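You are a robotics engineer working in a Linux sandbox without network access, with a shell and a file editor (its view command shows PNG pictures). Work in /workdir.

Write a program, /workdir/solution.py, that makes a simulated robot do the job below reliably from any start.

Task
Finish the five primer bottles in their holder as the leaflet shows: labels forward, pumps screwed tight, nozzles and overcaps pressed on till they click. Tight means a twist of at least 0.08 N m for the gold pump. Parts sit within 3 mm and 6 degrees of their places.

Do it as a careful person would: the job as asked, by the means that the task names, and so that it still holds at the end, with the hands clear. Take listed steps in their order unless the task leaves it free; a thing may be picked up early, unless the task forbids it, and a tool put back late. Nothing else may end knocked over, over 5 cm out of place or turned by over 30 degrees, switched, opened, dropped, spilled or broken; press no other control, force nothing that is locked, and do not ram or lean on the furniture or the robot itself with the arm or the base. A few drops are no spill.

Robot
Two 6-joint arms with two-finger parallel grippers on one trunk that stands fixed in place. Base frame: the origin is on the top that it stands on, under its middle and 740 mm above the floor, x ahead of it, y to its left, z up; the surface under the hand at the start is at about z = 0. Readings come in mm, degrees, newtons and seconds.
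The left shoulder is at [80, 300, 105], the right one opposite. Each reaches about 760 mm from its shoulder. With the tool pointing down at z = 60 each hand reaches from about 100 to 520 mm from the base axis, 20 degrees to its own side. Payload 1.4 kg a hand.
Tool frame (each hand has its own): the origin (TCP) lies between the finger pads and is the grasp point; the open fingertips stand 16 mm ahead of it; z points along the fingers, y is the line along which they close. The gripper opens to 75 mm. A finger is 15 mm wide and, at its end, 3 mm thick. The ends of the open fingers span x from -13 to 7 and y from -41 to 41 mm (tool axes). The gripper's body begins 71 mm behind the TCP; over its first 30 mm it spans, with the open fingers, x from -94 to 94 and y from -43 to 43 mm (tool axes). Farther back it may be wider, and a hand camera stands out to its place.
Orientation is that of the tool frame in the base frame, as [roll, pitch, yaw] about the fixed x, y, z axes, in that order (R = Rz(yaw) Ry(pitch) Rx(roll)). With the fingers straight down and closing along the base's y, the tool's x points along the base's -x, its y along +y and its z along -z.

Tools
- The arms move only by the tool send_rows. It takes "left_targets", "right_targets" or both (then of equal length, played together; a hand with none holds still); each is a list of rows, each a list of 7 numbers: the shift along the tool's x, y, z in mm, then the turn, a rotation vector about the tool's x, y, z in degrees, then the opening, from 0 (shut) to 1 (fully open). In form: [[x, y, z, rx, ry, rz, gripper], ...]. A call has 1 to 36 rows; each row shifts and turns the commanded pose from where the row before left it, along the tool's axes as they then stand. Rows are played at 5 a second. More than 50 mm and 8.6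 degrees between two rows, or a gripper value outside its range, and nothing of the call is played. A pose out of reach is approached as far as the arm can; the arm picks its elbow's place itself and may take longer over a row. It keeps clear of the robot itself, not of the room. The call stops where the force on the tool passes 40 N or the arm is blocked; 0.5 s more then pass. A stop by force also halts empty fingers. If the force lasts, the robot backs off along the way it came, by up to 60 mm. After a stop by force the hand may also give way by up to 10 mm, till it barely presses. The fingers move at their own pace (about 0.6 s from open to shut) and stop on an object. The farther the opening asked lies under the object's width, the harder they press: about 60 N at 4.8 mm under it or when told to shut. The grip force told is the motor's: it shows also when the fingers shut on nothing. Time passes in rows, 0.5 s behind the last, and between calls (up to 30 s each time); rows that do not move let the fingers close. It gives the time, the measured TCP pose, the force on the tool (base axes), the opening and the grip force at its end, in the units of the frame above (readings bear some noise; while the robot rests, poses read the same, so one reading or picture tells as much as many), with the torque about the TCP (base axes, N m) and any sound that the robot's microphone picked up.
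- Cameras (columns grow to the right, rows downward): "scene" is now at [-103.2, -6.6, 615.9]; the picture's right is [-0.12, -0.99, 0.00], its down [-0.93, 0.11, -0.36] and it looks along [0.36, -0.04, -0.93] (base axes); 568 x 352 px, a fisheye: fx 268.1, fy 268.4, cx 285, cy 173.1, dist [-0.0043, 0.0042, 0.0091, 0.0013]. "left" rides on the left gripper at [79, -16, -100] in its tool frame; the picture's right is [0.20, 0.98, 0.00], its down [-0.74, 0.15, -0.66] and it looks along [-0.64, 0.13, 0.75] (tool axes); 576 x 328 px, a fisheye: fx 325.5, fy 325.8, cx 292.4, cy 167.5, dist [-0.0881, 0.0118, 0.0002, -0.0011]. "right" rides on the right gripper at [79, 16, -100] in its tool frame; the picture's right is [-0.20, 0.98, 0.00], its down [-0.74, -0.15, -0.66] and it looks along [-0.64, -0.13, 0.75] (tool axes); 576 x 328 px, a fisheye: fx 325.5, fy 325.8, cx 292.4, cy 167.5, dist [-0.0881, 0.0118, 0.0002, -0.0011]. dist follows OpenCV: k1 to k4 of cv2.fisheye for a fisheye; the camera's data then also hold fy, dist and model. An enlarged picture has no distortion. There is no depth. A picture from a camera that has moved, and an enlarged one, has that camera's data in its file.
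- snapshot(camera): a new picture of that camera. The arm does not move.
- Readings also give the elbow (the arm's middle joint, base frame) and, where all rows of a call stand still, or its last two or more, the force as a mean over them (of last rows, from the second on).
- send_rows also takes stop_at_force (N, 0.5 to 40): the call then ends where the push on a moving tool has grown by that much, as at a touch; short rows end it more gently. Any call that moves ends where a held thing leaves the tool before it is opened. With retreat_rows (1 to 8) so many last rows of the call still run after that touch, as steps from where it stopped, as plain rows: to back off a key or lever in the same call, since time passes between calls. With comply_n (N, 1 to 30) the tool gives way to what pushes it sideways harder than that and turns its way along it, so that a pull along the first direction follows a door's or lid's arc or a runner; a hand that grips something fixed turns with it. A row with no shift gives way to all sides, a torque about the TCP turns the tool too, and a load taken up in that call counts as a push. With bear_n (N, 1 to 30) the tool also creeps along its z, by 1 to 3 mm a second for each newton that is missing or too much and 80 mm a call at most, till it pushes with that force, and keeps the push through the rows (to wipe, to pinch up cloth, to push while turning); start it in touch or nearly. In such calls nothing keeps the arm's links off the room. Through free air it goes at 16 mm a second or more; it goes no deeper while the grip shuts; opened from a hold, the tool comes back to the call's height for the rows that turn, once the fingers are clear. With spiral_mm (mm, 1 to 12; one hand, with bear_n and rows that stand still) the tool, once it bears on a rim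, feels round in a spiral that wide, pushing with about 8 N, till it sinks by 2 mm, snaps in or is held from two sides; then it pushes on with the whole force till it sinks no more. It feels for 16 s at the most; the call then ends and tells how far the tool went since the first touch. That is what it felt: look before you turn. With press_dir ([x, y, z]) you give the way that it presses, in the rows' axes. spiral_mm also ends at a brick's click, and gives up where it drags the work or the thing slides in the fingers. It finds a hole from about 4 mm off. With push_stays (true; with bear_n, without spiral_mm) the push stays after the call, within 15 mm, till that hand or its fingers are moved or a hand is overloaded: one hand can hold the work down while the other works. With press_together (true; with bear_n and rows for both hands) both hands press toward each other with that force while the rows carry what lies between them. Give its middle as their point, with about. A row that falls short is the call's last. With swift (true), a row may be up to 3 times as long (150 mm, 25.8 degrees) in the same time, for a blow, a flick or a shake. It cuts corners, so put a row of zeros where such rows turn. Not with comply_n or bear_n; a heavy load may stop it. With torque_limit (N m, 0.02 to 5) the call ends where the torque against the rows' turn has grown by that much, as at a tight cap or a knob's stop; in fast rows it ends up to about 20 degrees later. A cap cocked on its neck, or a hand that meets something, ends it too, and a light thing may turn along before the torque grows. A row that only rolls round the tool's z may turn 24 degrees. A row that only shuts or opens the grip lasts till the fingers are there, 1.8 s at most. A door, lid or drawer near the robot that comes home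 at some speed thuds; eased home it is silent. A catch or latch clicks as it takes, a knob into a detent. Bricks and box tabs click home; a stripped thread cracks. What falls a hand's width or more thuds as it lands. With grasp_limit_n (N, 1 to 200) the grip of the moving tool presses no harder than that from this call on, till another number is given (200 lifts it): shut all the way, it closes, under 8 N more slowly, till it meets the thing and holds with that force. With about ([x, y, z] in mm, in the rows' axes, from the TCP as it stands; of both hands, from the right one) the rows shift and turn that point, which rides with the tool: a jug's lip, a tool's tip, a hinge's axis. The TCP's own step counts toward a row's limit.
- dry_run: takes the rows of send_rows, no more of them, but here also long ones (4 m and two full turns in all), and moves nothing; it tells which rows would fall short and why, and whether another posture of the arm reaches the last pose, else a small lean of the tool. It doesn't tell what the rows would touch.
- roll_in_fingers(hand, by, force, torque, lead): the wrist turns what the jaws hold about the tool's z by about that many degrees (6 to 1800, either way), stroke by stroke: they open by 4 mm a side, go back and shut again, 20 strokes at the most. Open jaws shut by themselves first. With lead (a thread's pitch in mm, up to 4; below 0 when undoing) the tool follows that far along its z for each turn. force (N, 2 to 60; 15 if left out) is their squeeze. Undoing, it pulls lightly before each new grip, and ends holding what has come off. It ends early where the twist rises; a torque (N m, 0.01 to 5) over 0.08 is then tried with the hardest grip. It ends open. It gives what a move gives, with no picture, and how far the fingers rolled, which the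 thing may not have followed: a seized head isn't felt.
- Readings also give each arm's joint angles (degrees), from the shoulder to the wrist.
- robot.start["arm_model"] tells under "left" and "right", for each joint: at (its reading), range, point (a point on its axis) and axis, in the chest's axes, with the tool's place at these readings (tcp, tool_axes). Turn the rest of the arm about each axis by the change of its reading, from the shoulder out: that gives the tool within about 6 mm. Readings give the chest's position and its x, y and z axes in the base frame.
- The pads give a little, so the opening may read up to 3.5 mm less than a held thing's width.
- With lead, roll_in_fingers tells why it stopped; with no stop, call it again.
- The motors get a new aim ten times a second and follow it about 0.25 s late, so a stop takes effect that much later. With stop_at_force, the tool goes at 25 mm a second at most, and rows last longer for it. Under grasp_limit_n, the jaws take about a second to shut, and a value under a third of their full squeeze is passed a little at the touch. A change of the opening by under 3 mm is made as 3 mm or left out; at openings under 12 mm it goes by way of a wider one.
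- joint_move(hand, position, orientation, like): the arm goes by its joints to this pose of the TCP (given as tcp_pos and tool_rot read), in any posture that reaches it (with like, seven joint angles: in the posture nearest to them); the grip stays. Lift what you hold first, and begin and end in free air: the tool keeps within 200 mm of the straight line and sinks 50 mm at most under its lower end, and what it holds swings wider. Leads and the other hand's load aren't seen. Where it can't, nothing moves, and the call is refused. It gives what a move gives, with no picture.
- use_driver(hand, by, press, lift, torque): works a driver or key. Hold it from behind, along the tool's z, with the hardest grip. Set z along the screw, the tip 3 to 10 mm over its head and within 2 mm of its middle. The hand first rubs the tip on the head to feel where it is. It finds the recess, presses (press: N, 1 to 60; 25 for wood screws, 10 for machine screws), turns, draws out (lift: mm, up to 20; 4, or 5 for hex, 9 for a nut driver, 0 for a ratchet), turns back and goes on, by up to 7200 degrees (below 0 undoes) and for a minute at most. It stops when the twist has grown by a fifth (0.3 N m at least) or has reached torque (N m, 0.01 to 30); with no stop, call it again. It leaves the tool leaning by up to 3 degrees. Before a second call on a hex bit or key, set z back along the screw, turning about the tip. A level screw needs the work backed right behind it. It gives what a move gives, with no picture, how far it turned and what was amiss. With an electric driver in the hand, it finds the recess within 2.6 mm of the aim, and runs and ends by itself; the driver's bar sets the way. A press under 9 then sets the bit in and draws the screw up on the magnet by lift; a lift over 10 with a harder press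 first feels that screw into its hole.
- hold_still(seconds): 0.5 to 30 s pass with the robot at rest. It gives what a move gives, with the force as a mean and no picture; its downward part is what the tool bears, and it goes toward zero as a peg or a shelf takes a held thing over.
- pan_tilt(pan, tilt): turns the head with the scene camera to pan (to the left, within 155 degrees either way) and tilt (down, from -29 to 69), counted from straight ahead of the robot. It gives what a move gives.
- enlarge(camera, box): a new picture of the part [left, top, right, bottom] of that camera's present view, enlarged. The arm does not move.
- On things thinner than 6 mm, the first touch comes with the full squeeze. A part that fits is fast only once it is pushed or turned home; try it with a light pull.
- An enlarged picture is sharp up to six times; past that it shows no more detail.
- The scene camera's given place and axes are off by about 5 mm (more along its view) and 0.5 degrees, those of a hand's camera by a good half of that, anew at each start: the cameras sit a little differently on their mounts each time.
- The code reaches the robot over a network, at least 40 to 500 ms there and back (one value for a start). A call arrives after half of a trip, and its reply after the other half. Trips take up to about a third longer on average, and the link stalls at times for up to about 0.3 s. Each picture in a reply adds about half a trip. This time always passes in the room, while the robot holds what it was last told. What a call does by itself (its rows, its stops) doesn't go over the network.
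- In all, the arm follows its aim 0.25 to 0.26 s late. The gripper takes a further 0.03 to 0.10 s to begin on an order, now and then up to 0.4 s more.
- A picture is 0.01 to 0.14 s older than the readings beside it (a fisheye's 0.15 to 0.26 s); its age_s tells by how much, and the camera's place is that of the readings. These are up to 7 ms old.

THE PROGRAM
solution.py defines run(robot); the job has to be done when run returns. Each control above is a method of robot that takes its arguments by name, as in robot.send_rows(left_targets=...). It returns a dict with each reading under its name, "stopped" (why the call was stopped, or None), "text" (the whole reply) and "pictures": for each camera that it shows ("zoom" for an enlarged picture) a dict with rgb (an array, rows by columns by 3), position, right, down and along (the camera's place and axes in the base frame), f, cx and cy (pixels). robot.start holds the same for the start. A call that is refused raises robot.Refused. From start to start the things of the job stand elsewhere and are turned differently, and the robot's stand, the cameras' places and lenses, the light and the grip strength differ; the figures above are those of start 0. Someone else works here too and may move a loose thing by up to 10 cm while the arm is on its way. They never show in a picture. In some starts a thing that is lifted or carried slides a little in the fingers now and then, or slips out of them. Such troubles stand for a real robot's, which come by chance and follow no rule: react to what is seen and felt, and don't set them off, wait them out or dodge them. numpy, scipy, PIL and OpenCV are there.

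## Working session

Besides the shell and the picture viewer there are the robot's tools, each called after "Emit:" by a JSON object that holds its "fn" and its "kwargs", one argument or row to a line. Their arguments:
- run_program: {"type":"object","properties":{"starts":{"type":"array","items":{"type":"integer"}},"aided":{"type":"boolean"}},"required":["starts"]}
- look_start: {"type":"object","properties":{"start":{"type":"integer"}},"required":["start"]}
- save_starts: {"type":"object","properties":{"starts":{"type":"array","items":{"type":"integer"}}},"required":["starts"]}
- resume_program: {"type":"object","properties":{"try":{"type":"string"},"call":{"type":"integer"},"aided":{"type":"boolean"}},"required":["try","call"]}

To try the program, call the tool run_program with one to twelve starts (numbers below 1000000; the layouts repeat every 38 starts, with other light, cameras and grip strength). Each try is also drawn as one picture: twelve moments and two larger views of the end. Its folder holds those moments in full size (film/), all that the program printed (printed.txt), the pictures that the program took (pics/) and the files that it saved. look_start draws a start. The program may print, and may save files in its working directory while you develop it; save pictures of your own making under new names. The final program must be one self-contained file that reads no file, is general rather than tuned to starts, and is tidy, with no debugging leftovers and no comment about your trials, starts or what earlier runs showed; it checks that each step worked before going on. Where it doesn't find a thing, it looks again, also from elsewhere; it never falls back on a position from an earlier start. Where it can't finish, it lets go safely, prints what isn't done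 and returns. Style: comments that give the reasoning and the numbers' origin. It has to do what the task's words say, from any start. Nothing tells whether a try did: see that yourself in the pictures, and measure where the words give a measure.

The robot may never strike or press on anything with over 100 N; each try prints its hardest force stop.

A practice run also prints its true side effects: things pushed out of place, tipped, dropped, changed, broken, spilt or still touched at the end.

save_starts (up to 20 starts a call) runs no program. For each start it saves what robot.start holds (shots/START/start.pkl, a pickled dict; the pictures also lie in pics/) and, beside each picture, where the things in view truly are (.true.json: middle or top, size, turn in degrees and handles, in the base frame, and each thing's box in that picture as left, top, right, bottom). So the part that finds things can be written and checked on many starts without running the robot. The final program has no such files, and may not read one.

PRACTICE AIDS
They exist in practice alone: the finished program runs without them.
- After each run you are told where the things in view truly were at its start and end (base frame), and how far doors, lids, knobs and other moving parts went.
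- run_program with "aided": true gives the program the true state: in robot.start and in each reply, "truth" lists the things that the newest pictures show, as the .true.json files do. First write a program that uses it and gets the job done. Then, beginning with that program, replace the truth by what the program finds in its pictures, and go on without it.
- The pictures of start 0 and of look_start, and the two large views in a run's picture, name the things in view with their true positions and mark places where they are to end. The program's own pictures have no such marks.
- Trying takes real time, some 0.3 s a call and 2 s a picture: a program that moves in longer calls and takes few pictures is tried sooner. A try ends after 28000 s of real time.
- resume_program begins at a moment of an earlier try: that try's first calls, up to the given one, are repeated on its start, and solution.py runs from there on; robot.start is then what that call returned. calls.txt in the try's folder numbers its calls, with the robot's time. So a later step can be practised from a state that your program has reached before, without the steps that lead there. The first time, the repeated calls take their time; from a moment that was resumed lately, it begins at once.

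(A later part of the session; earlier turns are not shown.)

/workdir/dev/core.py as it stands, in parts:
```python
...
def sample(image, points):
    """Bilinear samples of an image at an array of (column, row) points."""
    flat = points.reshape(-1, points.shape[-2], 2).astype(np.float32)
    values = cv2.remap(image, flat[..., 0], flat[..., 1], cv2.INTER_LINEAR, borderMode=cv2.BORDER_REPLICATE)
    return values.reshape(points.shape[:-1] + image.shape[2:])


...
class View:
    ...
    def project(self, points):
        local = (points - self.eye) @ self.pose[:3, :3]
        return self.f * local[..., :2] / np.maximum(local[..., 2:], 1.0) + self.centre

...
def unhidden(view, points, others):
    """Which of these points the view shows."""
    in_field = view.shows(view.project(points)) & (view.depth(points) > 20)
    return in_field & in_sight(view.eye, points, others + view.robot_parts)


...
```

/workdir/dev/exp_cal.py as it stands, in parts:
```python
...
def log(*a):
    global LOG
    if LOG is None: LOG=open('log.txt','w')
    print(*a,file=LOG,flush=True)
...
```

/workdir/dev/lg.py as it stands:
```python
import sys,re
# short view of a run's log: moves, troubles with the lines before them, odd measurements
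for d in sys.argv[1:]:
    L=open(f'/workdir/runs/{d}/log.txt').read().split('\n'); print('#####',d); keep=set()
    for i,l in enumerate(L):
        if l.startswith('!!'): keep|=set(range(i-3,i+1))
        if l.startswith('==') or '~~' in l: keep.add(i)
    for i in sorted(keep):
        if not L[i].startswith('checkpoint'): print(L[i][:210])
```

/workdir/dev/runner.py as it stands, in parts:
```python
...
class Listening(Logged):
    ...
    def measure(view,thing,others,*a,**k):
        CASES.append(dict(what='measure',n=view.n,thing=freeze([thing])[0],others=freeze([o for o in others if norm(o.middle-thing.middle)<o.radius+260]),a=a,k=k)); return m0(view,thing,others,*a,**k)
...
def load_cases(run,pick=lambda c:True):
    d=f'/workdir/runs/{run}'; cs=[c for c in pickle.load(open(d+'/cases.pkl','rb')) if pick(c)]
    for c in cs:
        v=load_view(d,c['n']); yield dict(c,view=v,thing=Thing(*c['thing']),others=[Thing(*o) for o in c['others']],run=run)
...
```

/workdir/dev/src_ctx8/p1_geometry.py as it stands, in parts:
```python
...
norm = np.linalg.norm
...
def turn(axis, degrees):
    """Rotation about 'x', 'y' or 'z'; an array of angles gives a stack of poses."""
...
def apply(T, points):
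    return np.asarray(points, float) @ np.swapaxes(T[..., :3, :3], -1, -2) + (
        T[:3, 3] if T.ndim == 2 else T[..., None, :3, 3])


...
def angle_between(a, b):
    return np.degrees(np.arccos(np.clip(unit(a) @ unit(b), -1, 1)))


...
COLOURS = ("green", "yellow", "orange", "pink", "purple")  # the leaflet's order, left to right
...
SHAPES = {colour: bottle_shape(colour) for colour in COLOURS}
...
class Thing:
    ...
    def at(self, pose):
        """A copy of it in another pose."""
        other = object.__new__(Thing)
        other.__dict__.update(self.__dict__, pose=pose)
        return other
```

View /workdir/pics/a.png

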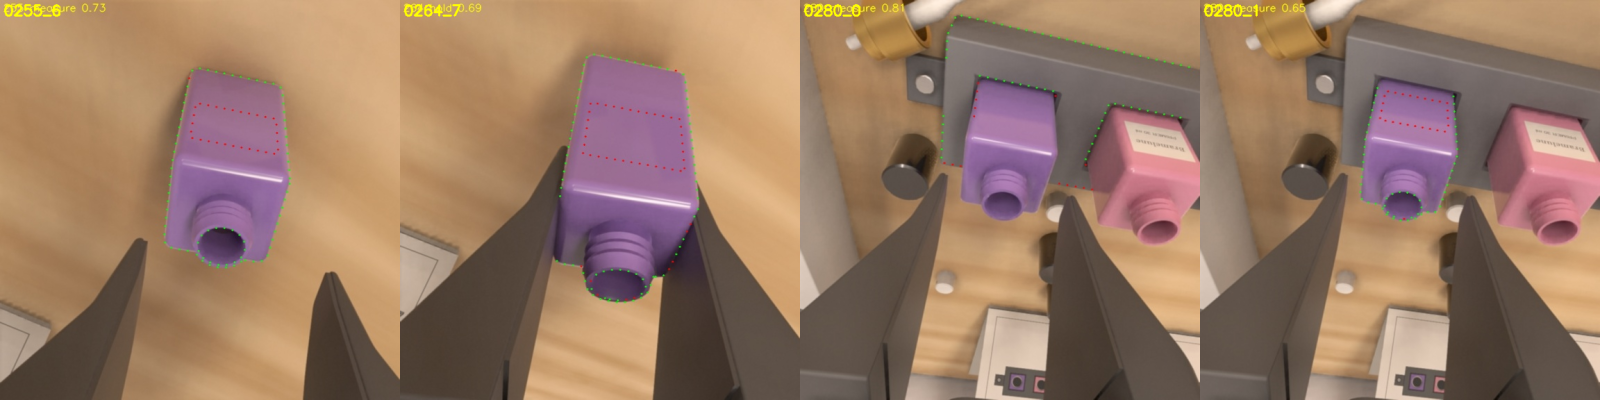

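```bash
cd /workdir/dev; sed -n 150,185p src/p1_geometry.py; cat > t62.py <<'E'
from runner import *
def label_contrast(view,part,others):
    out=[]
    for k in range(4):
        pose=part.pose@turn('z',90*k); slant=angle_between(pose[:3,0],view.eye-apply(pose,(17,0,LZ)))
        if slant>88: continue
        ys=np.linspace(-10,10,6)
        inside=np.array([(17.3,y,LZ+s*(LH-2.5)) for y in ys for s in(1,-1)]); outside=np.array([(17.3,y,LZ+s*(LH+3)) for y in ys for s in(1,-1)])
        a,b=apply(pose,inside),apply(pose,outside); ok=unhidden(view,a,others)&unhidden(view,b,others)
        if ok.sum()<4: continue
        d=np.log((sample(view.rgb,view.project(a))+4)/(sample(view.rgb,view.project(b))+4))[ok]
        px=norm(view.project(a)-view.project(b),axis=1).mean()
        out.append((k%2,slant,px,norm(np.median(d,0)),norm(np.median(d-d.mean(1,keepdims=True),0))))
    return out
lab=SHAPES['green'][3].corners; LZ=(lab[:,2].max()+lab[:,2].min())/2; LH=np.ptp(lab[:,2])/2; print(lab.min(0),lab.max(0))
R=[]
for run in sys.argv[1:]:
    for c in load_cases(run,lambda c:c['what']=='measure' and c['thing'][0] in COLOURS):
        try: pose=core.measure(c['view'],c['thing'],c['others'],*c['a'],**c['k'])
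        except Trouble: continue
        for o in label_contrast(c['view'],c['thing'].at(pose),c['others']): R.append((run,c['n'],c['thing'].kind)+o)
pickle.dump(R,open('lab.pkl','wb'))
for lab_ in(0,1):
    for lo,hi in((0,60),(60,72),(72,80),(80,88)):
        X=[r for r in R if r[3]==lab_ and lo<=r[4]<hi]
        if X:
            X.sort(key=lambda r:r[6],reverse=bool(lab_)); print('labelled' if not lab_ else 'blank',lo,hi,len(X),[(r[0][4:],r[1],r[2],round(r[4]),round(r[5],1),round(float(r[6]),2),round(float(r[7]),2)) for r in X[:5]])
E
python t62.py 037_start{2,3,4,5} 033_start{6,11} 028_start{0,1,7} 030_start{38,39,41,45} 2>&1 | sed 's/np.float64//g' | cut -c1-420
```

```text
# The sizes below were measured in enlarged pictures. A part's frame lies in the middle of
# its lower end, with z along its axis; a bottle has the same label toward +x and -x.
COLOURS = ("green", "yellow", "orange", "pink", "purple")  # the leaflet's order, left to right
PITCH, HOLDER_TOP, POCKET_FLOOR = 60.0, 25.35, 6.0


def bottle_shape(colour):
    body = [rounded_square(*row) for row in ((16.4, 2.8, 0), (17, 3.3, 0.8), (17, 3.3, 59.2), (16.3, 2.8, 60.3))]
    return [Piece(np.vstack(body + [ring(8, 62, n=20)]), colour),
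            lathe([(8, 62), (8.7, 66), (8.7, 72.5), (7.7, 75.8)], colour),
            disc(6.7, 75.8, "dark")] + [box((x,), (-13.1, 13.1), (27.7, 50.1), "light") for x in (-17, 17)]


SHAPES = {colour: bottle_shape(colour) for colour in COLOURS}
SHAPES["pump"] = [
    lathe([(12, 52.3), (12.5, 52.8), (12.5, 68.8), (12.1, 69.2)], "gold"),  # collar
    lathe([(10.2, 69.2), (10.2, 75.3), (9.6, 75.9)], "gold"),               # the step that takes the overcap
    lathe([(2.5, 75.9), (2.5, 85.4), (1.9, 86)], "white"),                  # stem
    lathe([(1.8, 34.2), (4.6, 41.4), (4.6, 52.3)], "white"),                # pump body
    lathe([(1.8, 0), (1.8, 34.2)], "white")]                                # dip tube
SHAPES["nozzle"] = [lathe([(7.95, 0), (7.95, 13), (6.9, 14)], "white")]
SHAPES["overcap"] = [lathe([(12.7, 0), (12.7, 29.3), (12.1, 30)], "dark")]
SHAPES["holder"] = [box((-31.8, 31.8), (-151.85, 151.85), (0, HOLDER_TOP), "slate"),
                    box((-12, 12), (-176, 176), (0, 7), "slate", traced=False)] + [
    box((-17.55, 17.55), (y - 17.55, y + 17.55), (HOLDER_TOP - 1.27,), "dark") for y in PITCH * np.arange(-2, 3)]
SHAPES["rack"] = [box((-120.1, 120.1), (-20, 20), (0, 58.1), "white"),
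                  box((-144, 144), (-12, 12), (0, 7), "white", traced=False)] + [
    disc(5.74, 58.1, "dark", x=x) for x in 48.0 * np.arange(-2, 3)]


class Thing:
    """Something in the room: its kind, its pose and the pieces that it is made of."""

    def __init__(self, kind, pose, pieces=None):
[-17.  -13.1  27.7] [-17.   13.1  50.1]
labelled 0 60 28 [('start2', 236, 'pink', 40, (19.8), 0.63, 0.33), ('start11', 293, 'pink', 47, (15.5), 0.65, 0.33), ('start11', 269, 'pink', 47, (15.8), 0.66, 0.34), ('start2', 266, 'pink', 43, (17.4), 0.68, 0.34), ('start6', 429, 'green', 56, (15.1), 0.91, 0.29)]
labelled 60 72 15 [('start4', 255, 'purple', 64, (12.5), 0.04, 0.0), ('start4', 280, 'purple', 61, (10.4), 0.06, 0.01), ('start38', 258, 'pink', 70, (14.4), 0.49, 0.25), ('start38', 418, 'green', 69, (8.8), 0.74, 0.2), ('start11', 138, 'green', 63, (10.6), 0.82, 0.25)]
labelled 72 80 3 [('start45', 309, 'purple', 73, (10.5), 0.67, 0.23), ('start7', 382, 'pink', 78, (4.4), 0.7, 0.23), ('start41', 296, 'green', 73, (12.7), 1.22, 0.3)]
labelled 80 88 2 [('start7', 357, 'pink', 85, (3.5), 0.2, 0.08), ('start3', 129, 'purple', 81, (12.1), 0.3, 0.08)]
blank 0 60 32 [('start0', 175, 'yellow', 59, (10.9), 0.15, 0.05), ('start5', 174, 'orange', 51, (14.2), 0.13, 0.05), ('start5', 201, 'pink', 49, (14.8), 0.09, 0.0), ('start1', 171, 'orange', 57, (12.6), 0.09, 0.03), ('start6', 567, 'purple', 56, (12.6), 0.07, 0.02)]
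blank 60 72 36 [('start11', 218, 'orange', 63, (10.0), 0.1, 0.03), ('start7', 179, 'orange', 62, (10.3), 0.1, 0.08), ('start0', 143, 'green', 65, (9.0), 0.09, 0.01), ('start3', 177, 'orange', 62, (10.4), 0.08, 0.03), ('start4', 191, 'yellow', 61, (10.4), 0.07, 0.02)]
blank 72 80 3 [('start2', 173, 'green', 73, (6.2), 0.05, 0.01), ('start45', 209, 'yellow', 73, (18.5), 0.04, 0.0), ('start2', 147, 'green', 77, (7.1), 0.01, 0.01)]
blank 80 88 5 [('start38', 258, 'pink', 82, (15.8), 0.05, 0.01), ('start6', 172, 'green', 88, (20.2), 0.04, 0.02), ('start41', 296, 'green', 85, (13.2), 0.04, 0.01), ('start38', 353, 'purple', 81, (8.2), 0.02, 0.0), ('start45', 309, 'purple', 88, (12.8), 0.02, 0.01)]
```

```bash
cd /workdir; ls; ls dev; wc -l dev/src/*
```

```text
dev
pics
runs
shots
solution.py
start0
__pycache__
build.py
bundle.py
cal0.pkl
cal0.py
cal1.py
cal2.py
cal3.py
cal4.py
cal5.py
calls.py
core.py
dbg.py
ends.pkl
exp_cal.py
exp_drop.py
exp_hull.py
exp_hull2.py
exp_hull3.py
exp_lean.py
exp_measure.py
exp_self.py
groups.pkl
harness.py
lab.pkl
layouts.pkl
lg.py
lib0.py
maps.py
mklay.py
mont.py
o.txt
o1.txt
o2.txt
o_0.txt
o_13.txt
o_4.txt
o_8.txt
old.py
plansim.py
ps_a.txt
ps_b.txt
recase.py
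replay.py
runner.py
selfb.pkl
selfq.pkl
src
src_ctx3
src_ctx4
src_ctx6
src_ctx7
src_ctx8
stats.py
sub.py
t1.py
t10.py
t11.py
t12.py
t13.py
t14.py
t15.py
t16.py
t2.py
t20.py
t21.py
t22.py
t23.py
t24.py
t25.py
t3.py
t30.py
t31.py
t32.py
t33.py
t34.py
t35.py
t4.py
t40.py
t41.py
t42.py
t43.py
t44.py
t45.py
t46.py
t47.py
t48.py
t49.py
t5.py
t50.py
t51.py
t52.py
t53.py
t54.py
t55.py
t56.py
t57.py
t58.py
t59.py
t6.py
t60.py
t61.py
t62.py
t7.py
t8.py
t9.py
why.py
wrapper.py
    20 dev/src/p0_head.py
   218 dev/src/p1_geometry.py
   313 dev/src/p2_vision.py
   131 dev/src/p3_kinematics.py
   197 dev/src/p4_robot.py
   253 dev/src/p5_motion.py
   169 dev/src/p6_calibration.py
   321 dev/src/p7_survey.py
   199 dev/src/p8_grasps.py
   379 dev/src/p9_handling.py
   326 dev/src/pa_job.py
  2526 total
```

```bash
cd /workdir/dev; cat t62.py; python lg.py 037_start2 | grep -v "File " | tail -120
```

```text
from runner import *
def label_contrast(view,part,others):
    out=[]
    for k in range(4):
        pose=part.pose@turn('z',90*k); slant=angle_between(pose[:3,0],view.eye-apply(pose,(17,0,LZ)))
        if slant>88: continue
        ys=np.linspace(-10,10,6)
        inside=np.array([(17.3,y,LZ+s*(LH-2.5)) for y in ys for s in(1,-1)]); outside=np.array([(17.3,y,LZ+s*(LH+3)) for y in ys for s in(1,-1)])
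        a,b=apply(pose,inside),apply(pose,outside); ok=unhidden(view,a,others)&unhidden(view,b,others)
        if ok.sum()<4: continue
        d=np.log((sample(view.rgb,view.project(a))+4)/(sample(view.rgb,view.project(b))+4))[ok]
        px=norm(view.project(a)-view.project(b),axis=1).mean()
        out.append((k%2,slant,px,norm(np.median(d,0)),norm(np.median(d-d.mean(1,keepdims=True),0))))
    return out
lab=SHAPES['green'][3].corners; LZ=(lab[:,2].max()+lab[:,2].min())/2; LH=np.ptp(lab[:,2])/2; print(lab.min(0),lab.max(0))
R=[]
for run in sys.argv[1:]:
    for c in load_cases(run,lambda c:c['what']=='measure' and c['thing'][0] in COLOURS):
        try: pose=core.measure(c['view'],c['thing'],c['others'],*c['a'],**c['k'])
        except Trouble: continue
        for o in label_contrast(c['view'],c['thing'].at(pose),c['others']): R.append((run,c['n'],c['thing'].kind)+o)
pickle.dump(R,open('lab.pkl','wb'))
for lab_ in(0,1):
    for lo,hi in((0,60),(60,72),(72,80),(80,88)):
        X=[r for r in R if r[3]==lab_ and lo<=r[4]<hi]
        if X:
            X.sort(key=lambda r:r[6],reverse=bool(lab_)); print('labelled' if not lab_ else 'blank',lo,hi,len(X),[(r[0][4:],r[1],r[2],round(r[4]),round(r[5],1),round(float(r[6]),2),round(float(r[7]),2)) for r in X[:5]])
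##### 037_start2
== [146 225s 173r] green(221,299,38|0) l slant7 bank0 w34 s9.7 -> 0 [0, 0, 0, 0, 0]
== [175 264s 205r] yellow(355,167,38|0) l slant8 bank0 w34 s11.6 -> 1 [1, 0, 0, 0, 0]
== [204 301s 233r] orange(169,141,38|0) l slant15 bank0 w34 s11.2 -> 2 [1, 1, 0, 0, 0]
== [235 343s 266r] pink(380,90,38|0) l slant30 bank0 w34 s11.2 -> 3 [1, 1, 1, 0, 0]
== [270 389s 302r] purple(168,51,38|0) r slant8 bank0 w34 s11.6 -> 4 [1, 1, 1, 1, 0]
== [294 421s 328r] pump(269,-455,12|90) r slant19 bank12 w25 s8.5 -> 4 [1, 1, 1, 1, 1]
== [365 554s 418r] pump(170,-94,12|90) r slant0 bank0 w25 s8.5 -> pump(150,0,12|90) [1, 1, 1, 1, 2]
== [385 581s 440r] pump(150,-0,12|90) r slant30 bank0 w25 s11.4 -> 0 [1, 1, 1, 1, 2]
== [460 725s 542r] pump(297,-221,21|111) r slant1 bank0 w4 s4.5 -> pump(450,15,12|90) [2, 1, 1, 1, 2]
== [482 762s 569r] pump(450,16,12|90) l slant30 bank0 w25 s11.4 -> 1 [2, 1, 1, 1, 2]
== [551 898s 660r] pump(157,-291,12|90) r slant39 bank36 w4 s1.1 -> pump(150,0,12|90) [2, 2, 1, 1, 2]
  lags 2 2 0 1 2 2 2
  [560] gripped width 2.3 force 22.4
  [562] hold pump score 0.00 seen 0.00 moved [ 0.  0.  0.  0. -0.  0.]
!! [562 910s 668r] the pump is not in the fingers as it should be | stopped=None 2.20 times; it has an f, cx and cy of its own
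== [694 1193s 901r] pump(150,-1,12|90) l slant30 bank0 w25 s11.4 -> 2 [2, 2, 1, 1, 2]
  [766] stroke 159.62466748318175 stopped in row 23 (right hand): the torque grew by the amount asked; the commanded pose is now the measured one
  [771] stroke 8.142811795931493 stopped in row 3 (right hand): the torque grew by the amount asked; the commanded pose is now the measured one
!! [774 1332s 993r] no pump can be taken | stopped=None 
  [788] measure pump score 0.03 seen 0.47 moved [-0.  -0.   1.1  0.  -0.1 -0. ]
stock [855 1515s 1158r] ['nozzle(555,165,7|0)0.66', 'nozzle(356,-43,7|0)0.83', 'nozzle(472,-68,7|0)1.00', 'pump(341,-130,13|90)0.83', 'nozzle(419,-148,7|0)1.00', 'nozzle(204,-168,7|0)1.00', 'overcap(415,-192,15
!! [855 1515s 1160r] no pump can be taken | stopped=None 1.88 times; it has an f, cx and cy of its own
  [869] measure pump score 0.04 seen 0.47 moved [-0.4 -0.3  4.9  0.7 -0.6 -0.1]
stock [971 1804s 1419r] ['nozzle(358,-43,7|0)1.00', 'nozzle(472,-68,7|0)1.00', 'pump(341,-130,13|90)0.79', 'nozzle(419,-148,7|0)1.00', 'nozzle(204,-168,7|0)1.00', 'overcap(414,-192,15|0)0.94', 'overcap(501,-221
!! [971 1804s 1421r] no pump can be taken | stopped=None 1.87 times; it has an f, cx and cy of its own
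  [985] measure pump score 0.04 seen 0.47 moved [ 0.  -0.   0.   0.  -0.1 -0. ]
stock [1056 2028s 1607r] ['nozzle(358,-41,7|0)1.00', 'nozzle(472,-67,7|0)1.00', 'pump(343,-128,12|90)0.78', 'nozzle(419,-148,7|0)1.00', 'nozzle(204,-168,7|0)1.00', 'overcap(414,-192,15|0)0.86', 'overcap(502,-22
!! [1056 2028s 1609r] no pump can be taken | stopped=None 1.90 times; it has an f, cx and cy of its own
  [1070] measure pump score 0.05 seen 0.47 moved [ 0.1  0.1  0.2 -0.1  0.  -0. ]
stock [1137 2228s 1809r] ['nozzle(555,165,7|0)0.66', 'nozzle(357,-41,7|0)1.00', 'nozzle(472,-67,7|0)1.00', 'pump(343,-128,12|90)0.78', 'nozzle(419,-147,7|0)1.00', 'nozzle(204,-168,7|0)1.00', 'overcap(414,-191,1
!! [1137 2228s 1811r] no pump can be taken | stopped=None 1.90 times; it has an f, cx and cy of its own
  [1151] measure pump score 0.05 seen 0.47 moved [-0.4 -0.2  5.1  0.6 -0.6 -0. ]
stock [1222 2442s 2050r] ['nozzle(357,-42,7|0)1.00', 'nozzle(472,-68,7|0)1.00', 'pump(343,-129,12|90)0.79', 'nozzle(419,-148,7|0)1.00', 'nozzle(204,-168,7|0)1.00', 'overcap(414,-192,15|0)0.86', 'overcap(501,-22
!! [1222 2442s 2052r] no pump can be taken | stopped=None 1.91 times; it has an f, cx and cy of its own
  [1236] measure pump score 0.05 seen 0.47 moved [ 0.1  0.2  0.8 -0.1  0.   0.1]
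stock [1373 2840s 2491r] ['nozzle(358,-42,7|0)1.00', 'nozzle(472,-68,7|0)1.00', 'pump(343,-129,12|90)0.75', 'nozzle(419,-148,7|0)1.00', 'nozzle(204,-168,7|0)1.00', 'overcap(414,-192,15|0)0.89', 'overcap(501,-22
!! [1373 2840s 2492r] no pump can be taken | stopped=None 1.85 times; it has an f, cx and cy of its own
  [1387] measure pump score 0.04 seen 0.47 moved [ 0.1  0.1 -0.3 -0.2  0.1  0. ]
stock [1495 3152s 2845r] ['nozzle(554,165,8|90)0.66', 'nozzle(358,-42,8|90)0.81', 'nozzle(472,-68,7|0)1.00', 'pump(344,-129,13|90)0.81', 'nozzle(419,-147,7|0)1.00', 'nozzle(204,-168,7|0)1.00', 'overcap(414,-192
!! [1495 3152s 2847r] no pump can be taken | stopped=None 1.92 times; it has an f, cx and cy of its own
```

```bash
cd /workdir/dev; cat src/p0_head.py src/p1_geometry.py src/p2_vision.py
```

```text
"""Finish five primer bottles in their holder: bottles, pumps, nozzles, overcaps.

Lengths are in mm, angles in degrees, forces in N. Poses are 4 x 4 matrices in the base frame.
"""
import collections
import contextlib
import functools
import itertools

import cv2
import numpy as np
from scipy.optimize import least_squares
from scipy.spatial import ConvexHull
from scipy.spatial.transform import Rotation



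def trace(*what):  # DEV
    if HOOK: HOOK[0](*what)  # DEV
HOOK = []  # DEV

# ======================================================================================
# Rigid motions
# ======================================================================================

inv = np.linalg.inv
norm = np.linalg.norm
UP = np.array([0.0, 0.0, 1.0])


def shift(x=0.0, y=0.0, z=0.0):
    T = np.eye(4)
    T[:3, 3] = x, y, z
    return T


def turn(axis, degrees):
    """Rotation about 'x', 'y' or 'z'; an array of angles gives a stack of poses."""
    a = np.radians(degrees)
    i, j = {"x": (1, 2), "y": (2, 0), "z": (0, 1)}[axis]
    T = np.tile(np.eye(4), np.shape(a) + (1, 1))
    T[..., i, i] = T[..., j, j] = np.cos(a)
    T[..., j, i] = np.sin(a)
    T[..., i, j] = -np.sin(a)
    return T


def apply(T, points):
    return np.asarray(points, float) @ np.swapaxes(T[..., :3, :3], -1, -2) + (
        T[:3, 3] if T.ndim == 2 else T[..., None, :3, 3])


def step(twist):
    """The pose given by a shift and a rotation vector."""
    T = shift(*twist[:3])
    T[:3, :3] = Rotation.from_rotvec(twist[3:], degrees=True).as_matrix()
    return T


def twist_of(T):
    return np.r_[T[:3, 3], Rotation.from_matrix(T[:3, :3]).as_rotvec(degrees=True)]


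def moved(T, twist, pivot):
    """T turned about the point pivot and then shifted, both along the base's axes."""
    return shift(*pivot) @ step(twist) @ shift(*-np.asarray(pivot)) @ T


def motion_between(A, B, pivot):
    """The twist with which moved(A, twist, pivot) is B."""
    return twist_of(shift(*-np.asarray(pivot)) @ B @ inv(A) @ shift(*pivot))


def unit(v):
    return v / norm(v, axis=-1, keepdims=True)


def heading(v):
    return np.degrees(np.arctan2(v[1], v[0]))


def angle_between(a, b):
    return np.degrees(np.arccos(np.clip(unit(a) @ unit(b), -1, 1)))


def around(point, radius):
    return point + radius * np.vstack([np.eye(3), -np.eye(3)])


def raised(T, height):
    return shift(z=height) @ T


def aligned(T, direction, pivot):
    """T turned the shortest way about pivot till its z axis has that direction."""
    axis = np.cross(T[:3, 2], direction)
    axis *= angle_between(T[:3, 2], direction) / max(norm(axis), 1e-9)
    return moved(T, np.r_[0, 0, 0, axis], pivot)


# ======================================================================================
# Shapes: every thing is a few convex pieces, used both to find it and to keep clear of it
# ======================================================================================

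class Piece:
    """A convex solid, or (solid=False) a flat mark on one, of one colour."""

    def __init__(self, corners, colour, solid=True, round_=False, traced=True):
        self.corners = np.array(corners, float)
        self.colour, self.solid, self.round, self.traced = colour, solid, round_, traced
        low, high = self.corners.min(0), self.corners.max(0)
        self.middle, self.half = (low + high) / 2, (high - low) / 2
        self.radius = norm(self.corners - self.middle, axis=1).max()
        if solid:
            coarse = self.corners[::2] if round_ else self.corners
            self.planes = np.unique(ConvexHull(coarse).equations.round(5), axis=0)

    def raised(self, height):
        return Piece(self.corners + height * UP, self.colour, self.solid, self.round, self.traced)

    def distance(self, points):
        """Signed distance of points from the piece."""
        d = abs(points - self.middle)
        if self.round:
            d = np.stack([np.hypot(d[..., 0], d[..., 1]) - self.half[0], d[..., 2] - self.half[2]], -1)
        elif len(self.planes) <= 12:
            return (points @ self.planes[:, :3].T + self.planes[:, 3]).max(-1)
        else:
            d = d - self.half
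        return norm(np.maximum(d, 0), axis=-1) + np.minimum(d.max(-1), 0)

    def entry(self, eye, rays):
        """How far along each ray from eye the piece begins; infinite where it is missed."""
        result = np.full(len(rays), np.inf)
        to_middle = self.middle - eye
        near = (rays @ to_middle) ** 2 > to_middle @ to_middle - self.radius ** 2
        if near.any():
            slope = rays[near] @ self.planes[:, :3].T + 1e-12
            t = -(self.planes[:, :3] @ eye + self.planes[:, 3]) / slope
            enter = np.where(slope < 0, t, -np.inf).max(1)
            leave = np.where(slope > 0, t, np.inf).min(1)
            result[near] = np.where((enter < leave) & (enter > 0), enter, np.inf)
        return result


def ring(radius, z, x=0.0, y=0.0, n=40):
    a = np.arange(n) * 2 * np.pi / n
    return np.stack([x + radius * np.cos(a), y + radius * np.sin(a), np.full(n, z)], 1)


def lathe(profile, colour, x=0.0, y=0.0, **options):
    """A solid of revolution through the (radius, z) points of profile."""
    return Piece(np.vstack([ring(r, z, x, y) for r, z in profile]), colour, round_=True, **options)


def disc(radius, z, colour, x=0.0, y=0.0):
    return Piece(ring(radius, z, x, y), colour, solid=False)


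def box(xs, ys, zs, colour, **options):
    flat = min(len(xs), len(ys), len(zs)) == 1
    return Piece(list(itertools.product(xs, ys, zs)), colour, solid=not flat, **options)


def rounded_square(half, corner, z):
    arc = ring(corner, z, n=16)
    signs = np.repeat([(1, 1), (-1, 1), (-1, -1), (1, -1)], 5, axis=0)
    order = np.concatenate([np.arange(4 * k, 4 * k + 5) % 16 for k in range(4)])
    return arc[order] + np.c_[signs * (half - corner), np.zeros(20)]


# The sizes below were measured in enlarged pictures. A part's frame lies in the middle of
# its lower end, with z along its axis; a bottle has the same label toward +x and -x.
COLOURS = ("green", "yellow", "orange", "pink", "purple")  # the leaflet's order, left to right
PITCH, HOLDER_TOP, POCKET_FLOOR = 60.0, 25.35, 6.0


def bottle_shape(colour):
    body = [rounded_square(*row) for row in ((16.4, 2.8, 0), (17, 3.3, 0.8), (17, 3.3, 59.2), (16.3, 2.8, 60.3))]
    return [Piece(np.vstack(body + [ring(8, 62, n=20)]), colour),
            lathe([(8, 62), (8.7, 66), (8.7, 72.5), (7.7, 75.8)], colour),
            disc(6.7, 75.8, "dark")] + [box((x,), (-13.1, 13.1), (27.7, 50.1), "light") for x in (-17, 17)]


SHAPES = {colour: bottle_shape(colour) for colour in COLOURS}
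SHAPES["pump"] = [
    lathe([(12, 52.3), (12.5, 52.8), (12.5, 68.8), (12.1, 69.2)], "gold"),  # collar
    lathe([(10.2, 69.2), (10.2, 75.3), (9.6, 75.9)], "gold"),               # the step that takes the overcap
    lathe([(2.5, 75.9), (2.5, 85.4), (1.9, 86)], "white"),                  # stem
    lathe([(1.8, 34.2), (4.6, 41.4), (4.6, 52.3)], "white"),                # pump body
    lathe([(1.8, 0), (1.8, 34.2)], "white")]                                # dip tube
SHAPES["nozzle"] = [lathe([(7.95, 0), (7.95, 13), (6.9, 14)], "white")]
SHAPES["overcap"] = [lathe([(12.7, 0), (12.7, 29.3), (12.1, 30)], "dark")]
SHAPES["holder"] = [box((-31.8, 31.8), (-151.85, 151.85), (0, HOLDER_TOP), "slate"),
                    box((-12, 12), (-176, 176), (0, 7), "slate", traced=False)] + [
    box((-17.55, 17.55), (y - 17.55, y + 17.55), (HOLDER_TOP - 1.27,), "dark") for y in PITCH * np.arange(-2, 3)]
SHAPES["rack"] = [box((-120.1, 120.1), (-20, 20), (0, 58.1), "white"),
                  box((-144, 144), (-12, 12), (0, 7), "white", traced=False)] + [
    disc(5.74, 58.1, "dark", x=x) for x in 48.0 * np.arange(-2, 3)]


class Thing:
    """Something in the room: its kind, its pose and the pieces that it is made of."""

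    def __init__(self, kind, pose, pieces=None):
        self.kind, self.pose = kind, pose
        self.quality, self.ends_known = 1.0, False  # how well it matched when found; whether its open end has been made out
        self.pieces = SHAPES[kind] if pieces is None else pieces
        corners = np.vstack([piece.corners for piece in self.pieces])
        self.local_middle = (corners.min(0) + corners.max(0)) / 2
        self.radius = norm(corners - self.local_middle, axis=1).max()
        self.skin = np.vstack([piece.corners[::5 if piece.round else 2] for piece in self.pieces if piece.solid])

    @property
    def middle(self):
        return apply(self.pose, self.local_middle)

    @property
    def axis(self):
        return self.pose[:3, 2]

    def point(self, height):
        """The point of its axis at that height over its lower end."""
        return apply(self.pose, (0, 0, height))

    def corners(self):
        return apply(self.pose, np.vstack([piece.corners for piece in self.pieces]))

    def distance(self, points):
        local = apply(inv(self.pose), points)
        return np.min([piece.distance(local) for piece in self.pieces if piece.solid], axis=0)

    def at(self, pose):
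        """A copy of it in another pose."""
        other = object.__new__(Thing)
        other.__dict__.update(self.__dict__, pose=pose)
        return other


# ======================================================================================
# Vision: colours, and fitting a thing's outline to the edges in a picture
# ======================================================================================

# Colours are judged against the bench's wood, which cancels each camera's cast and gain.
# Each is a stretch in the plane (ln red/green, ln blue/green), counted from neutral grey,
# with its width and its range of ln(green / wood's green).
GREY_IN_WOOD = (-0.19, 0.30)
PALETTE = {
    "wood": ((0.15, -0.24), (0.26, -0.40), 0.035, (-0.75, 0.40)),
    "green": ((-0.25, -0.22), (-0.80, -0.45), 0.10, (-1.2, 0.8)),
    "yellow": ((0.09, -0.62), (0.19, -1.60), 0.045, (-0.9, 0.9)),
    "orange": ((0.42, -0.50), (0.85, -1.20), 0.06, (-1.4, 0.5)),
    "pink": ((0.30, 0.05), (0.80, 0.35), 0.08, (-1.4, 0.6)),
    "purple": ((0.18, 0.35), (0.45, 0.95), 0.08, (-1.6, 0.4)),
    "gold": ((0.19, -0.58), (0.52, -1.25), 0.05, (-1.3, 0.9)),
    "white": ((0.00, 0.02), (0.06, -0.11), 0.04, (-0.30, 1.0)),
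    "slate": ((-0.07, 0.12), (0.02, -0.04), 0.04, (-1.25, -0.20)),
    "black": ((-0.06, 0.12), (0.28, -0.42), 0.08, (-2.6, -1.00)),
}
GRID_LOW, GRID_STEP, GRID_SIZE = np.array([-1.0, -1.8, -2.4]), np.array([0.02, 0.03, 0.08]), (100, 100, 44)


def colour_tables():
    """For each colour, the chance that a pixel of given chroma and brightness has it."""
    a, b, v = (low + gap * np.arange(n) for low, gap, n in zip(GRID_LOW, GRID_STEP, GRID_SIZE))
    chroma = np.stack(np.meshgrid(a, b, indexing="ij"), -1)
    fit = {}
    for name, (start, end, width, (dimmest, brightest)) in PALETTE.items():
        along = np.subtract(end, start)
        share = np.clip((chroma - start) @ along / (along @ along), 0, 1)
        off = norm(chroma - start - share[..., None] * along, axis=-1) / width
        out = np.maximum(0, np.maximum(dimmest - v, v - brightest)) / 0.1
        fit[name] = (1 + (off[..., None] ** 2 + out ** 2) / 6) ** -4  # a bell with long tails
    total = sum(fit.values()) + 0.004
    fit["yellow"] += 0.6 * fit["gold"]  # in the shade it mirrors the wood, and looks golden
    return {name: (value / total).astype(np.float32).ravel() for name, value in fit.items()}


COLOUR_TABLES = colour_tables()


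def sample(image, points):
    """Bilinear samples of an image at an array of (column, row) points."""
    flat = points.reshape(-1, points.shape[-2], 2).astype(np.float32)
    values = cv2.remap(image, flat[..., 0], flat[..., 1], cv2.INTER_LINEAR, borderMode=cv2.BORDER_REPLICATE)
    return values.reshape(points.shape[:-1] + image.shape[2:])


def camera_pose(picture):
    T = shift(*picture["position"])
    axes = np.array([picture["right"], picture["down"], picture["along"]]).T
    T[:3, :3] = Rotation.from_matrix(axes).as_matrix()
    return T


def fisheye_pixels(lens, points):
    """Where points, given in the camera's axes, lie in its whole picture."""
    off = np.hypot(points[..., :1], points[..., 1:2]) + 1e-9
    angle = np.minimum(np.arctan2(off, points[..., 2:]), 1.5)
    bent = angle * (1 + sum(k * angle ** (2 * n + 2) for n, k in enumerate(lens["dist"])))
    return points[..., :2] / off * bent * (lens["f"], lens["fy"]) + (lens["cx"], lens["cy"])


def wood_colour(picture):
    """The bench's colour in a whole picture: the commonest hue among the brownish pixels."""
    rgb = cv2.blur(picture["rgb"].astype(np.float32), (5, 5)).reshape(-1, 3) + 4
    chroma = np.log(rgb[:, ::2] / rgb[:, 1:2])
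    brown = (chroma[:, 0] > 0.08) & (chroma[:, 1] < -0.15) & (rgb[:, 1] > 40)
    typical = brown & (norm(chroma - np.median(chroma[brown], 0), axis=1) < 0.08)
    return np.median(rgb[typical], 0) - 4


class View:
    """An enlarged picture (these have no distortion) and its camera's pose."""

    def __init__(self, picture, pose, wood, robot_parts=()):
        self.rgb = cv2.GaussianBlur(picture["rgb"].astype(np.float32), (0, 0), 0.6)
        self.size = np.array(self.rgb.shape[1::-1])
        self.f, self.centre = picture["f"], np.array([picture["cx"], picture["cy"]])
        self.pose, self.wood, self.robot_parts = pose, wood, list(robot_parts)
        self.maps = {}
        # The exposure changes from picture to picture, so take the wood's brightness from this one.
        log = np.log((self.rgb[::6, ::6].reshape(-1, 3) + 4) / (wood + 4))
        wooden = (norm(log[:, ::2] - log[:, 1:2], axis=1) < 0.09) & (log[:, 1] > -0.7)
        if wooden.mean() > 0.08:
            self.wood = (wood + 4) * np.exp(np.median(log[wooden, 1])) - 4

    @property
    def eye(self):
        return self.pose[:3, 3]

    def depth(self, points):
        return (points - self.eye) @ self.pose[:3, 2]

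    def in_front(self, corners):
        """The corners of what is left of a convex piece once the part beside and behind the camera is cut off."""
        depths = self.depth(corners) - 40
        ahead = depths > 0
        near, far = corners[~ahead][:, None], corners[ahead]
        share = depths[~ahead][:, None] / (depths[~ahead][:, None] - depths[ahead])
        return np.vstack([far, (near + share[..., None] * (far - near)).reshape(-1, 3)])

    def project(self, points):
        local = (points - self.eye) @ self.pose[:3, :3]
        return self.f * local[..., :2] / np.maximum(local[..., 2:], 1.0) + self.centre

    def rays(self, pixels):
        flat = (np.asarray(pixels, float) - self.centre) / self.f
        return unit(np.concatenate([flat, np.ones_like(flat[..., :1])], -1) @ self.pose[:3, :3].T)

    def on_level(self, pixels, z):
        rays = self.rays(pixels)
        return self.eye + rays * (z - self.eye[2]) / np.minimum(rays[..., 2:], -1e-3)

    def scale(self, point):
        """Pixels per mm at that point."""
        return self.f / max(self.depth(point), 1.0)

    def shows(self, pixels, border=4):
        return ((pixels > border) & (pixels < self.size - 1 - border)).all(-1)

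    def likeness(self, colour):
        """A map that rises by about 1 from outside to inside a piece of that colour."""
        if "index" not in self.maps:
            log = np.log((self.rgb + 4) / (self.wood + 4).astype(np.float32))
            coords = (log[..., 0] - log[..., 1] - GREY_IN_WOOD[0],
                      log[..., 2] - log[..., 1] - GREY_IN_WOOD[1], log[..., 1])
            cells = [np.clip((c - low) / gap + 0.5, 0, n - 1).astype(np.int32)
                     for c, low, gap, n in zip(coords, GRID_LOW, GRID_STEP, GRID_SIZE)]
            self.maps["index"] = np.ravel_multi_index(cells, GRID_SIZE)
            self.maps["dark"] = -3.5 * log.mean(2)  # merely darker than what lies round it
            self.maps["light"] = -self.maps["dark"]
        if colour not in self.maps:
            self.maps[colour] = COLOUR_TABLES[colour][self.maps["index"]]
        return self.maps[colour]


def first_hits(eye, rays, things):
    """For each piece of things that some ray meets: the piece and the rays' distances to it."""
    for thing in things:
        to_middle = thing.middle - eye
        if ((rays @ to_middle) ** 2 > to_middle @ to_middle - thing.radius ** 2).any():
            local_eye, local_rays = apply(inv(thing.pose), eye), rays @ thing.pose[:3, :3]
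            for piece in thing.pieces:
                if piece.solid:
                    yield thing, piece, piece.entry(local_eye, local_rays)


class Outline:
    """Points along the visible edges of a thing's pieces, with outward normals in the picture.

    With free, all of the outline counts, shown or not. With plain, an edge counts whatever
    its colours are: that suits a thing that is known to be there, in any shade and before any background.
    """

    def __init__(self, view, thing, others, count=160, free=False, plain=False):
        hulls = []
        for piece in thing.pieces:
            corners = view.in_front(apply(thing.pose, piece.corners))
            if piece.traced and len(corners) > 2:
                pixels = view.project(corners)
                order = cv2.convexHull(pixels.astype(np.float32), returnPoints=False)[:, 0]
                order = np.r_[order, order[0]]
                hulls.append((piece, corners[order], pixels[order]))
        length = sum(norm(np.diff(pixels, axis=0), axis=1).sum() for _, _, pixels in hulls)
        spacing = np.clip(length / count, 2.0, 12.0)
        points, normals, owners = [np.zeros((0, 3))], [np.zeros((0, 2))], []
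        for piece, corners, pixels in hulls:
            sides = np.diff(pixels, axis=0) + 1e-9
            run = np.r_[0, np.cumsum(norm(sides, axis=1))]
            at = np.arange(min(spacing, run[-1]) / 2, run[-1], spacing)
            side = np.searchsorted(run, at) - 1
            share = ((at - run[side]) / (run[side + 1] - run[side]))[:, None]
            nearness = 1 / view.depth(corners)[:, None]  # so that the points are evenly spread in the picture
            first, second = nearness[side] * (1 - share), nearness[side + 1] * share
            points.append((corners[side] * first + corners[side + 1] * second) / (first + second))
            normals.append(unit(sides[side])[:, ::-1] * (1, -1))
            owners += [piece] * len(at)
        points, normals, owners = np.vstack(points), np.vstack(normals), np.array(owners)
        keep = view.shows(view.project(points)) | free
        self.total = len(points)
        points, normals, owners = points[keep], normals[keep], owners[keep]

        # An edge is of no use where something stands before it, or has its colour behind it.
        colours = np.array([piece.colour for piece in owners], dtype="U8")
        slack = np.array([0.8 if piece.solid else 3.0 for piece in owners])
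        nearest, alike = np.full(len(points), np.inf), np.zeros(len(points), bool)
        around = [thing] + [other for other in others if other is not thing] + view.robot_parts * (not free)
        for other, piece, reach in first_hits(view.eye, unit(points - view.eye), around):
            if other is thing:
                reach[owners == piece] = np.inf
            closer = reach < nearest
            nearest[closer] = reach[closer]
            alike[closer] = (colours[closer] == piece.colour) & (other is thing or not plain)
        visible = nearest > norm(points - view.eye, axis=1) - slack
        keep = visible & ~alike
        self.points, self.normals, self.colours = points[keep], normals[keep], colours[keep]
        self.owners, self.pixels = owners[keep], view.project(points[keep])
        self.view, self.floor = view, 0.55 if plain else 0.12
        self.scale = view.scale(self.points.mean(0) if keep.any() else thing.middle)
        self.gap = max(2.0, 0.9 * self.scale)  # glossy rims mirror the bench; judge past them

    def likeness(self, pixels):
        """Each point's own colour map, read at pixels (one row of them for each point)."""
        values = np.zeros(pixels.shape[:-1], np.float32)
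        for colour in set(self.colours):
            mine = self.colours == colour
            values[mine] = sample(self.view.likeness(colour), pixels[mine])
        return values

    def contrast(self, offsets, gap):
        """How much more the inside than the outside has the right colour, offsets away."""
        at = self.pixels[:, None] + offsets
        across = gap * self.normals[:, None]
        return np.clip(self.likeness(at - across) - self.likeness(at + across), -0.3, 1.0)

    def agreement(self, offsets):
        """For each column of offsets, how well the outline lies on edges if its points are moved by them."""
        at, across = self.pixels[:, None] + offsets, 0.7 * self.gap * self.normals[:, None]
        inner, outer = sample(self.view.rgb, at - across), sample(self.view.rgb, at + across)
        sharpness = np.minimum(norm(inner - outer, axis=-1) / (inner + outer + 40).mean(-1) / 0.1, 1)
        return (sharpness * (self.floor + (1 - self.floor) * self.contrast(offsets, self.gap))).mean(0)

    def edges(self, reach):
        """The likeliest edge along each normal: its offset in pixels and its worth from 0 to 1."""
        offsets = np.arange(-reach - 1.5, reach + 1.6, 0.5)
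        line = offsets[None, :, None] * self.normals[:, None]
        tangents = (self.normals[:, ::-1] * (1, -1))[:, None]
        profile = sum(sample(self.view.rgb, self.pixels[:, None] + line + k * tangents) for k in (-1.2, 0, 1.2))
        slope = norm(profile[:, 4:] - profile[:, :-4], axis=2)
        relative = slope / (profile[:, 2:-2].mean(2) + 60)
        offsets = offsets[2:-2]
        contrast = np.maximum(self.contrast(line[:, 2:-2], self.gap), 0)
        peak = np.zeros(slope.shape, bool)
        peak[:, 1:-1] = (slope[:, 1:-1] >= slope[:, :-2]) & (slope[:, 1:-1] > slope[:, 2:])
        worth = peak * np.minimum(relative / 0.12, 1) * (self.floor + (1 - self.floor) * contrast)
        best = np.clip((worth * np.sqrt(relative) * np.exp(-(offsets / reach) ** 2)).argmax(1), 1, len(offsets) - 2)
        rows = np.arange(len(best))
        before, top, after = (slope[rows, best + k] for k in (-1, 0, 1))
        between = np.clip(0.5 * (before - after) / np.minimum(before - 2 * top + after, -1e-9), -0.5, 0.5)
        return offsets[best] + 0.5 * between, worth[rows, best]


def best_shift(view, thing, others, reach):
    """Slide the outline over the picture by up to reach pixels; gives (score, shift in pixels)."""
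    outline = Outline(view, thing, others, count=90)
    if len(outline.pixels) < 12:
        return 0.0, np.zeros(2)
    best = np.zeros(2)
    while True:
        gap = max(reach / 7, 1.0)
        ticks = np.arange(-reach, reach + 0.01, gap)
        offsets = best + np.stack(np.meshgrid(ticks, ticks), -1).reshape(-1, 2)
        scores = outline.contrast(offsets[None], max(gap * 0.8, outline.gap * 0.8)).sum(0)
        best = offsets[scores.argmax()]
        if gap <= 1.5:
            # A half hidden thing has to match better than a free one to score as much.
            return scores.max() / (0.7 * len(outline.pixels) + 0.3 * outline.total), best
        reach = gap * 1.5


class Fit:
    """A thing's pose as fitted to views, starting from a pose that is known to within spread.

    spread holds six standard deviations: shifts along and turns about axes (a 3 x 3 matrix
    of columns), through the point pivot. Afterwards score is the share of the visible
    outline that lies on edges, count the number of its points, and seen their share of all.
    """

    def __init__(self, views, thing, others, spread, reach=6.0, axes=np.eye(3), pivot=None, start=None, plain=False):
        pivot = thing.middle if pivot is None else pivot
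        frame = np.kron(np.eye(2), axes)
        prior = frame @ np.diag(1 / np.square(spread)) @ frame.T
        self.pose, self.pivot, self.plain = thing.pose if start is None else start, pivot, plain
        self.score = self.seen = self.count = 0
        self.information = np.zeros((6, 6))
        for pixels in np.r_[np.geomspace(max(reach, 2.0), 2.0, 4), 2.0]:
            current = thing.at(self.pose)
            found = [self._measure(view, current, [o for o in others if o is not thing], pixels) for view in views]
            found = [each for each in found if each]
            if not found:
                self.score = self.seen = self.count = 0
                return
            slopes, offsets, worth, noise, seen = (np.concatenate(column) for column in zip(*found))
            so_far, change = motion_between(thing.pose, self.pose, pivot), np.zeros(6)
            for width in (pixels, pixels / 2, pixels / 3):
                miss = offsets - slopes @ change
                weight = worth / noise ** 2 / (1 + (miss / width) ** 2) ** 2
                self.information = slopes.T @ (slopes * weight[:, None])
                change = np.linalg.solve(self.information + prior, slopes.T @ (weight * offsets) - prior @ so_far)
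            self.pose = moved(self.pose, change, pivot)
            tolerance = 1.0 + noise.min() / 3
            self.score = np.mean(np.minimum(worth / 0.5, 1) * (abs(offsets - slopes @ change) < tolerance))
            self.seen, self.count = seen.max(), len(offsets)
        self.covariance = inv(self.information + prior)

    def _measure(self, view, thing, others, reach):
        outline = Outline(view, thing, others, count=220, plain=self.plain)
        count = len(outline.pixels)
        if count < 10:
            return None
        offsets, worth = outline.edges(reach)
        flat = (outline.pixels - view.centre) / view.f
        in_camera = np.c_[outline.normals, -(outline.normals * flat).sum(1)]
        along = in_camera @ view.pose[:3, :3].T * (view.f / view.depth(outline.points))[:, None]
        slopes = np.c_[along, np.radians(np.cross(outline.points - self.pivot, along))]
        # Neighbouring edge points err alike, so together they count as about 25 independent
        # ones, each good to 0.4 px or to the 0.1 mm that the shapes are known to.
        noise = np.hypot(0.4, 0.1 * outline.scale) * np.sqrt(max(count / 25, 1))
        return slopes, offsets, worth, np.full(count, noise), [count / outline.total]
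```

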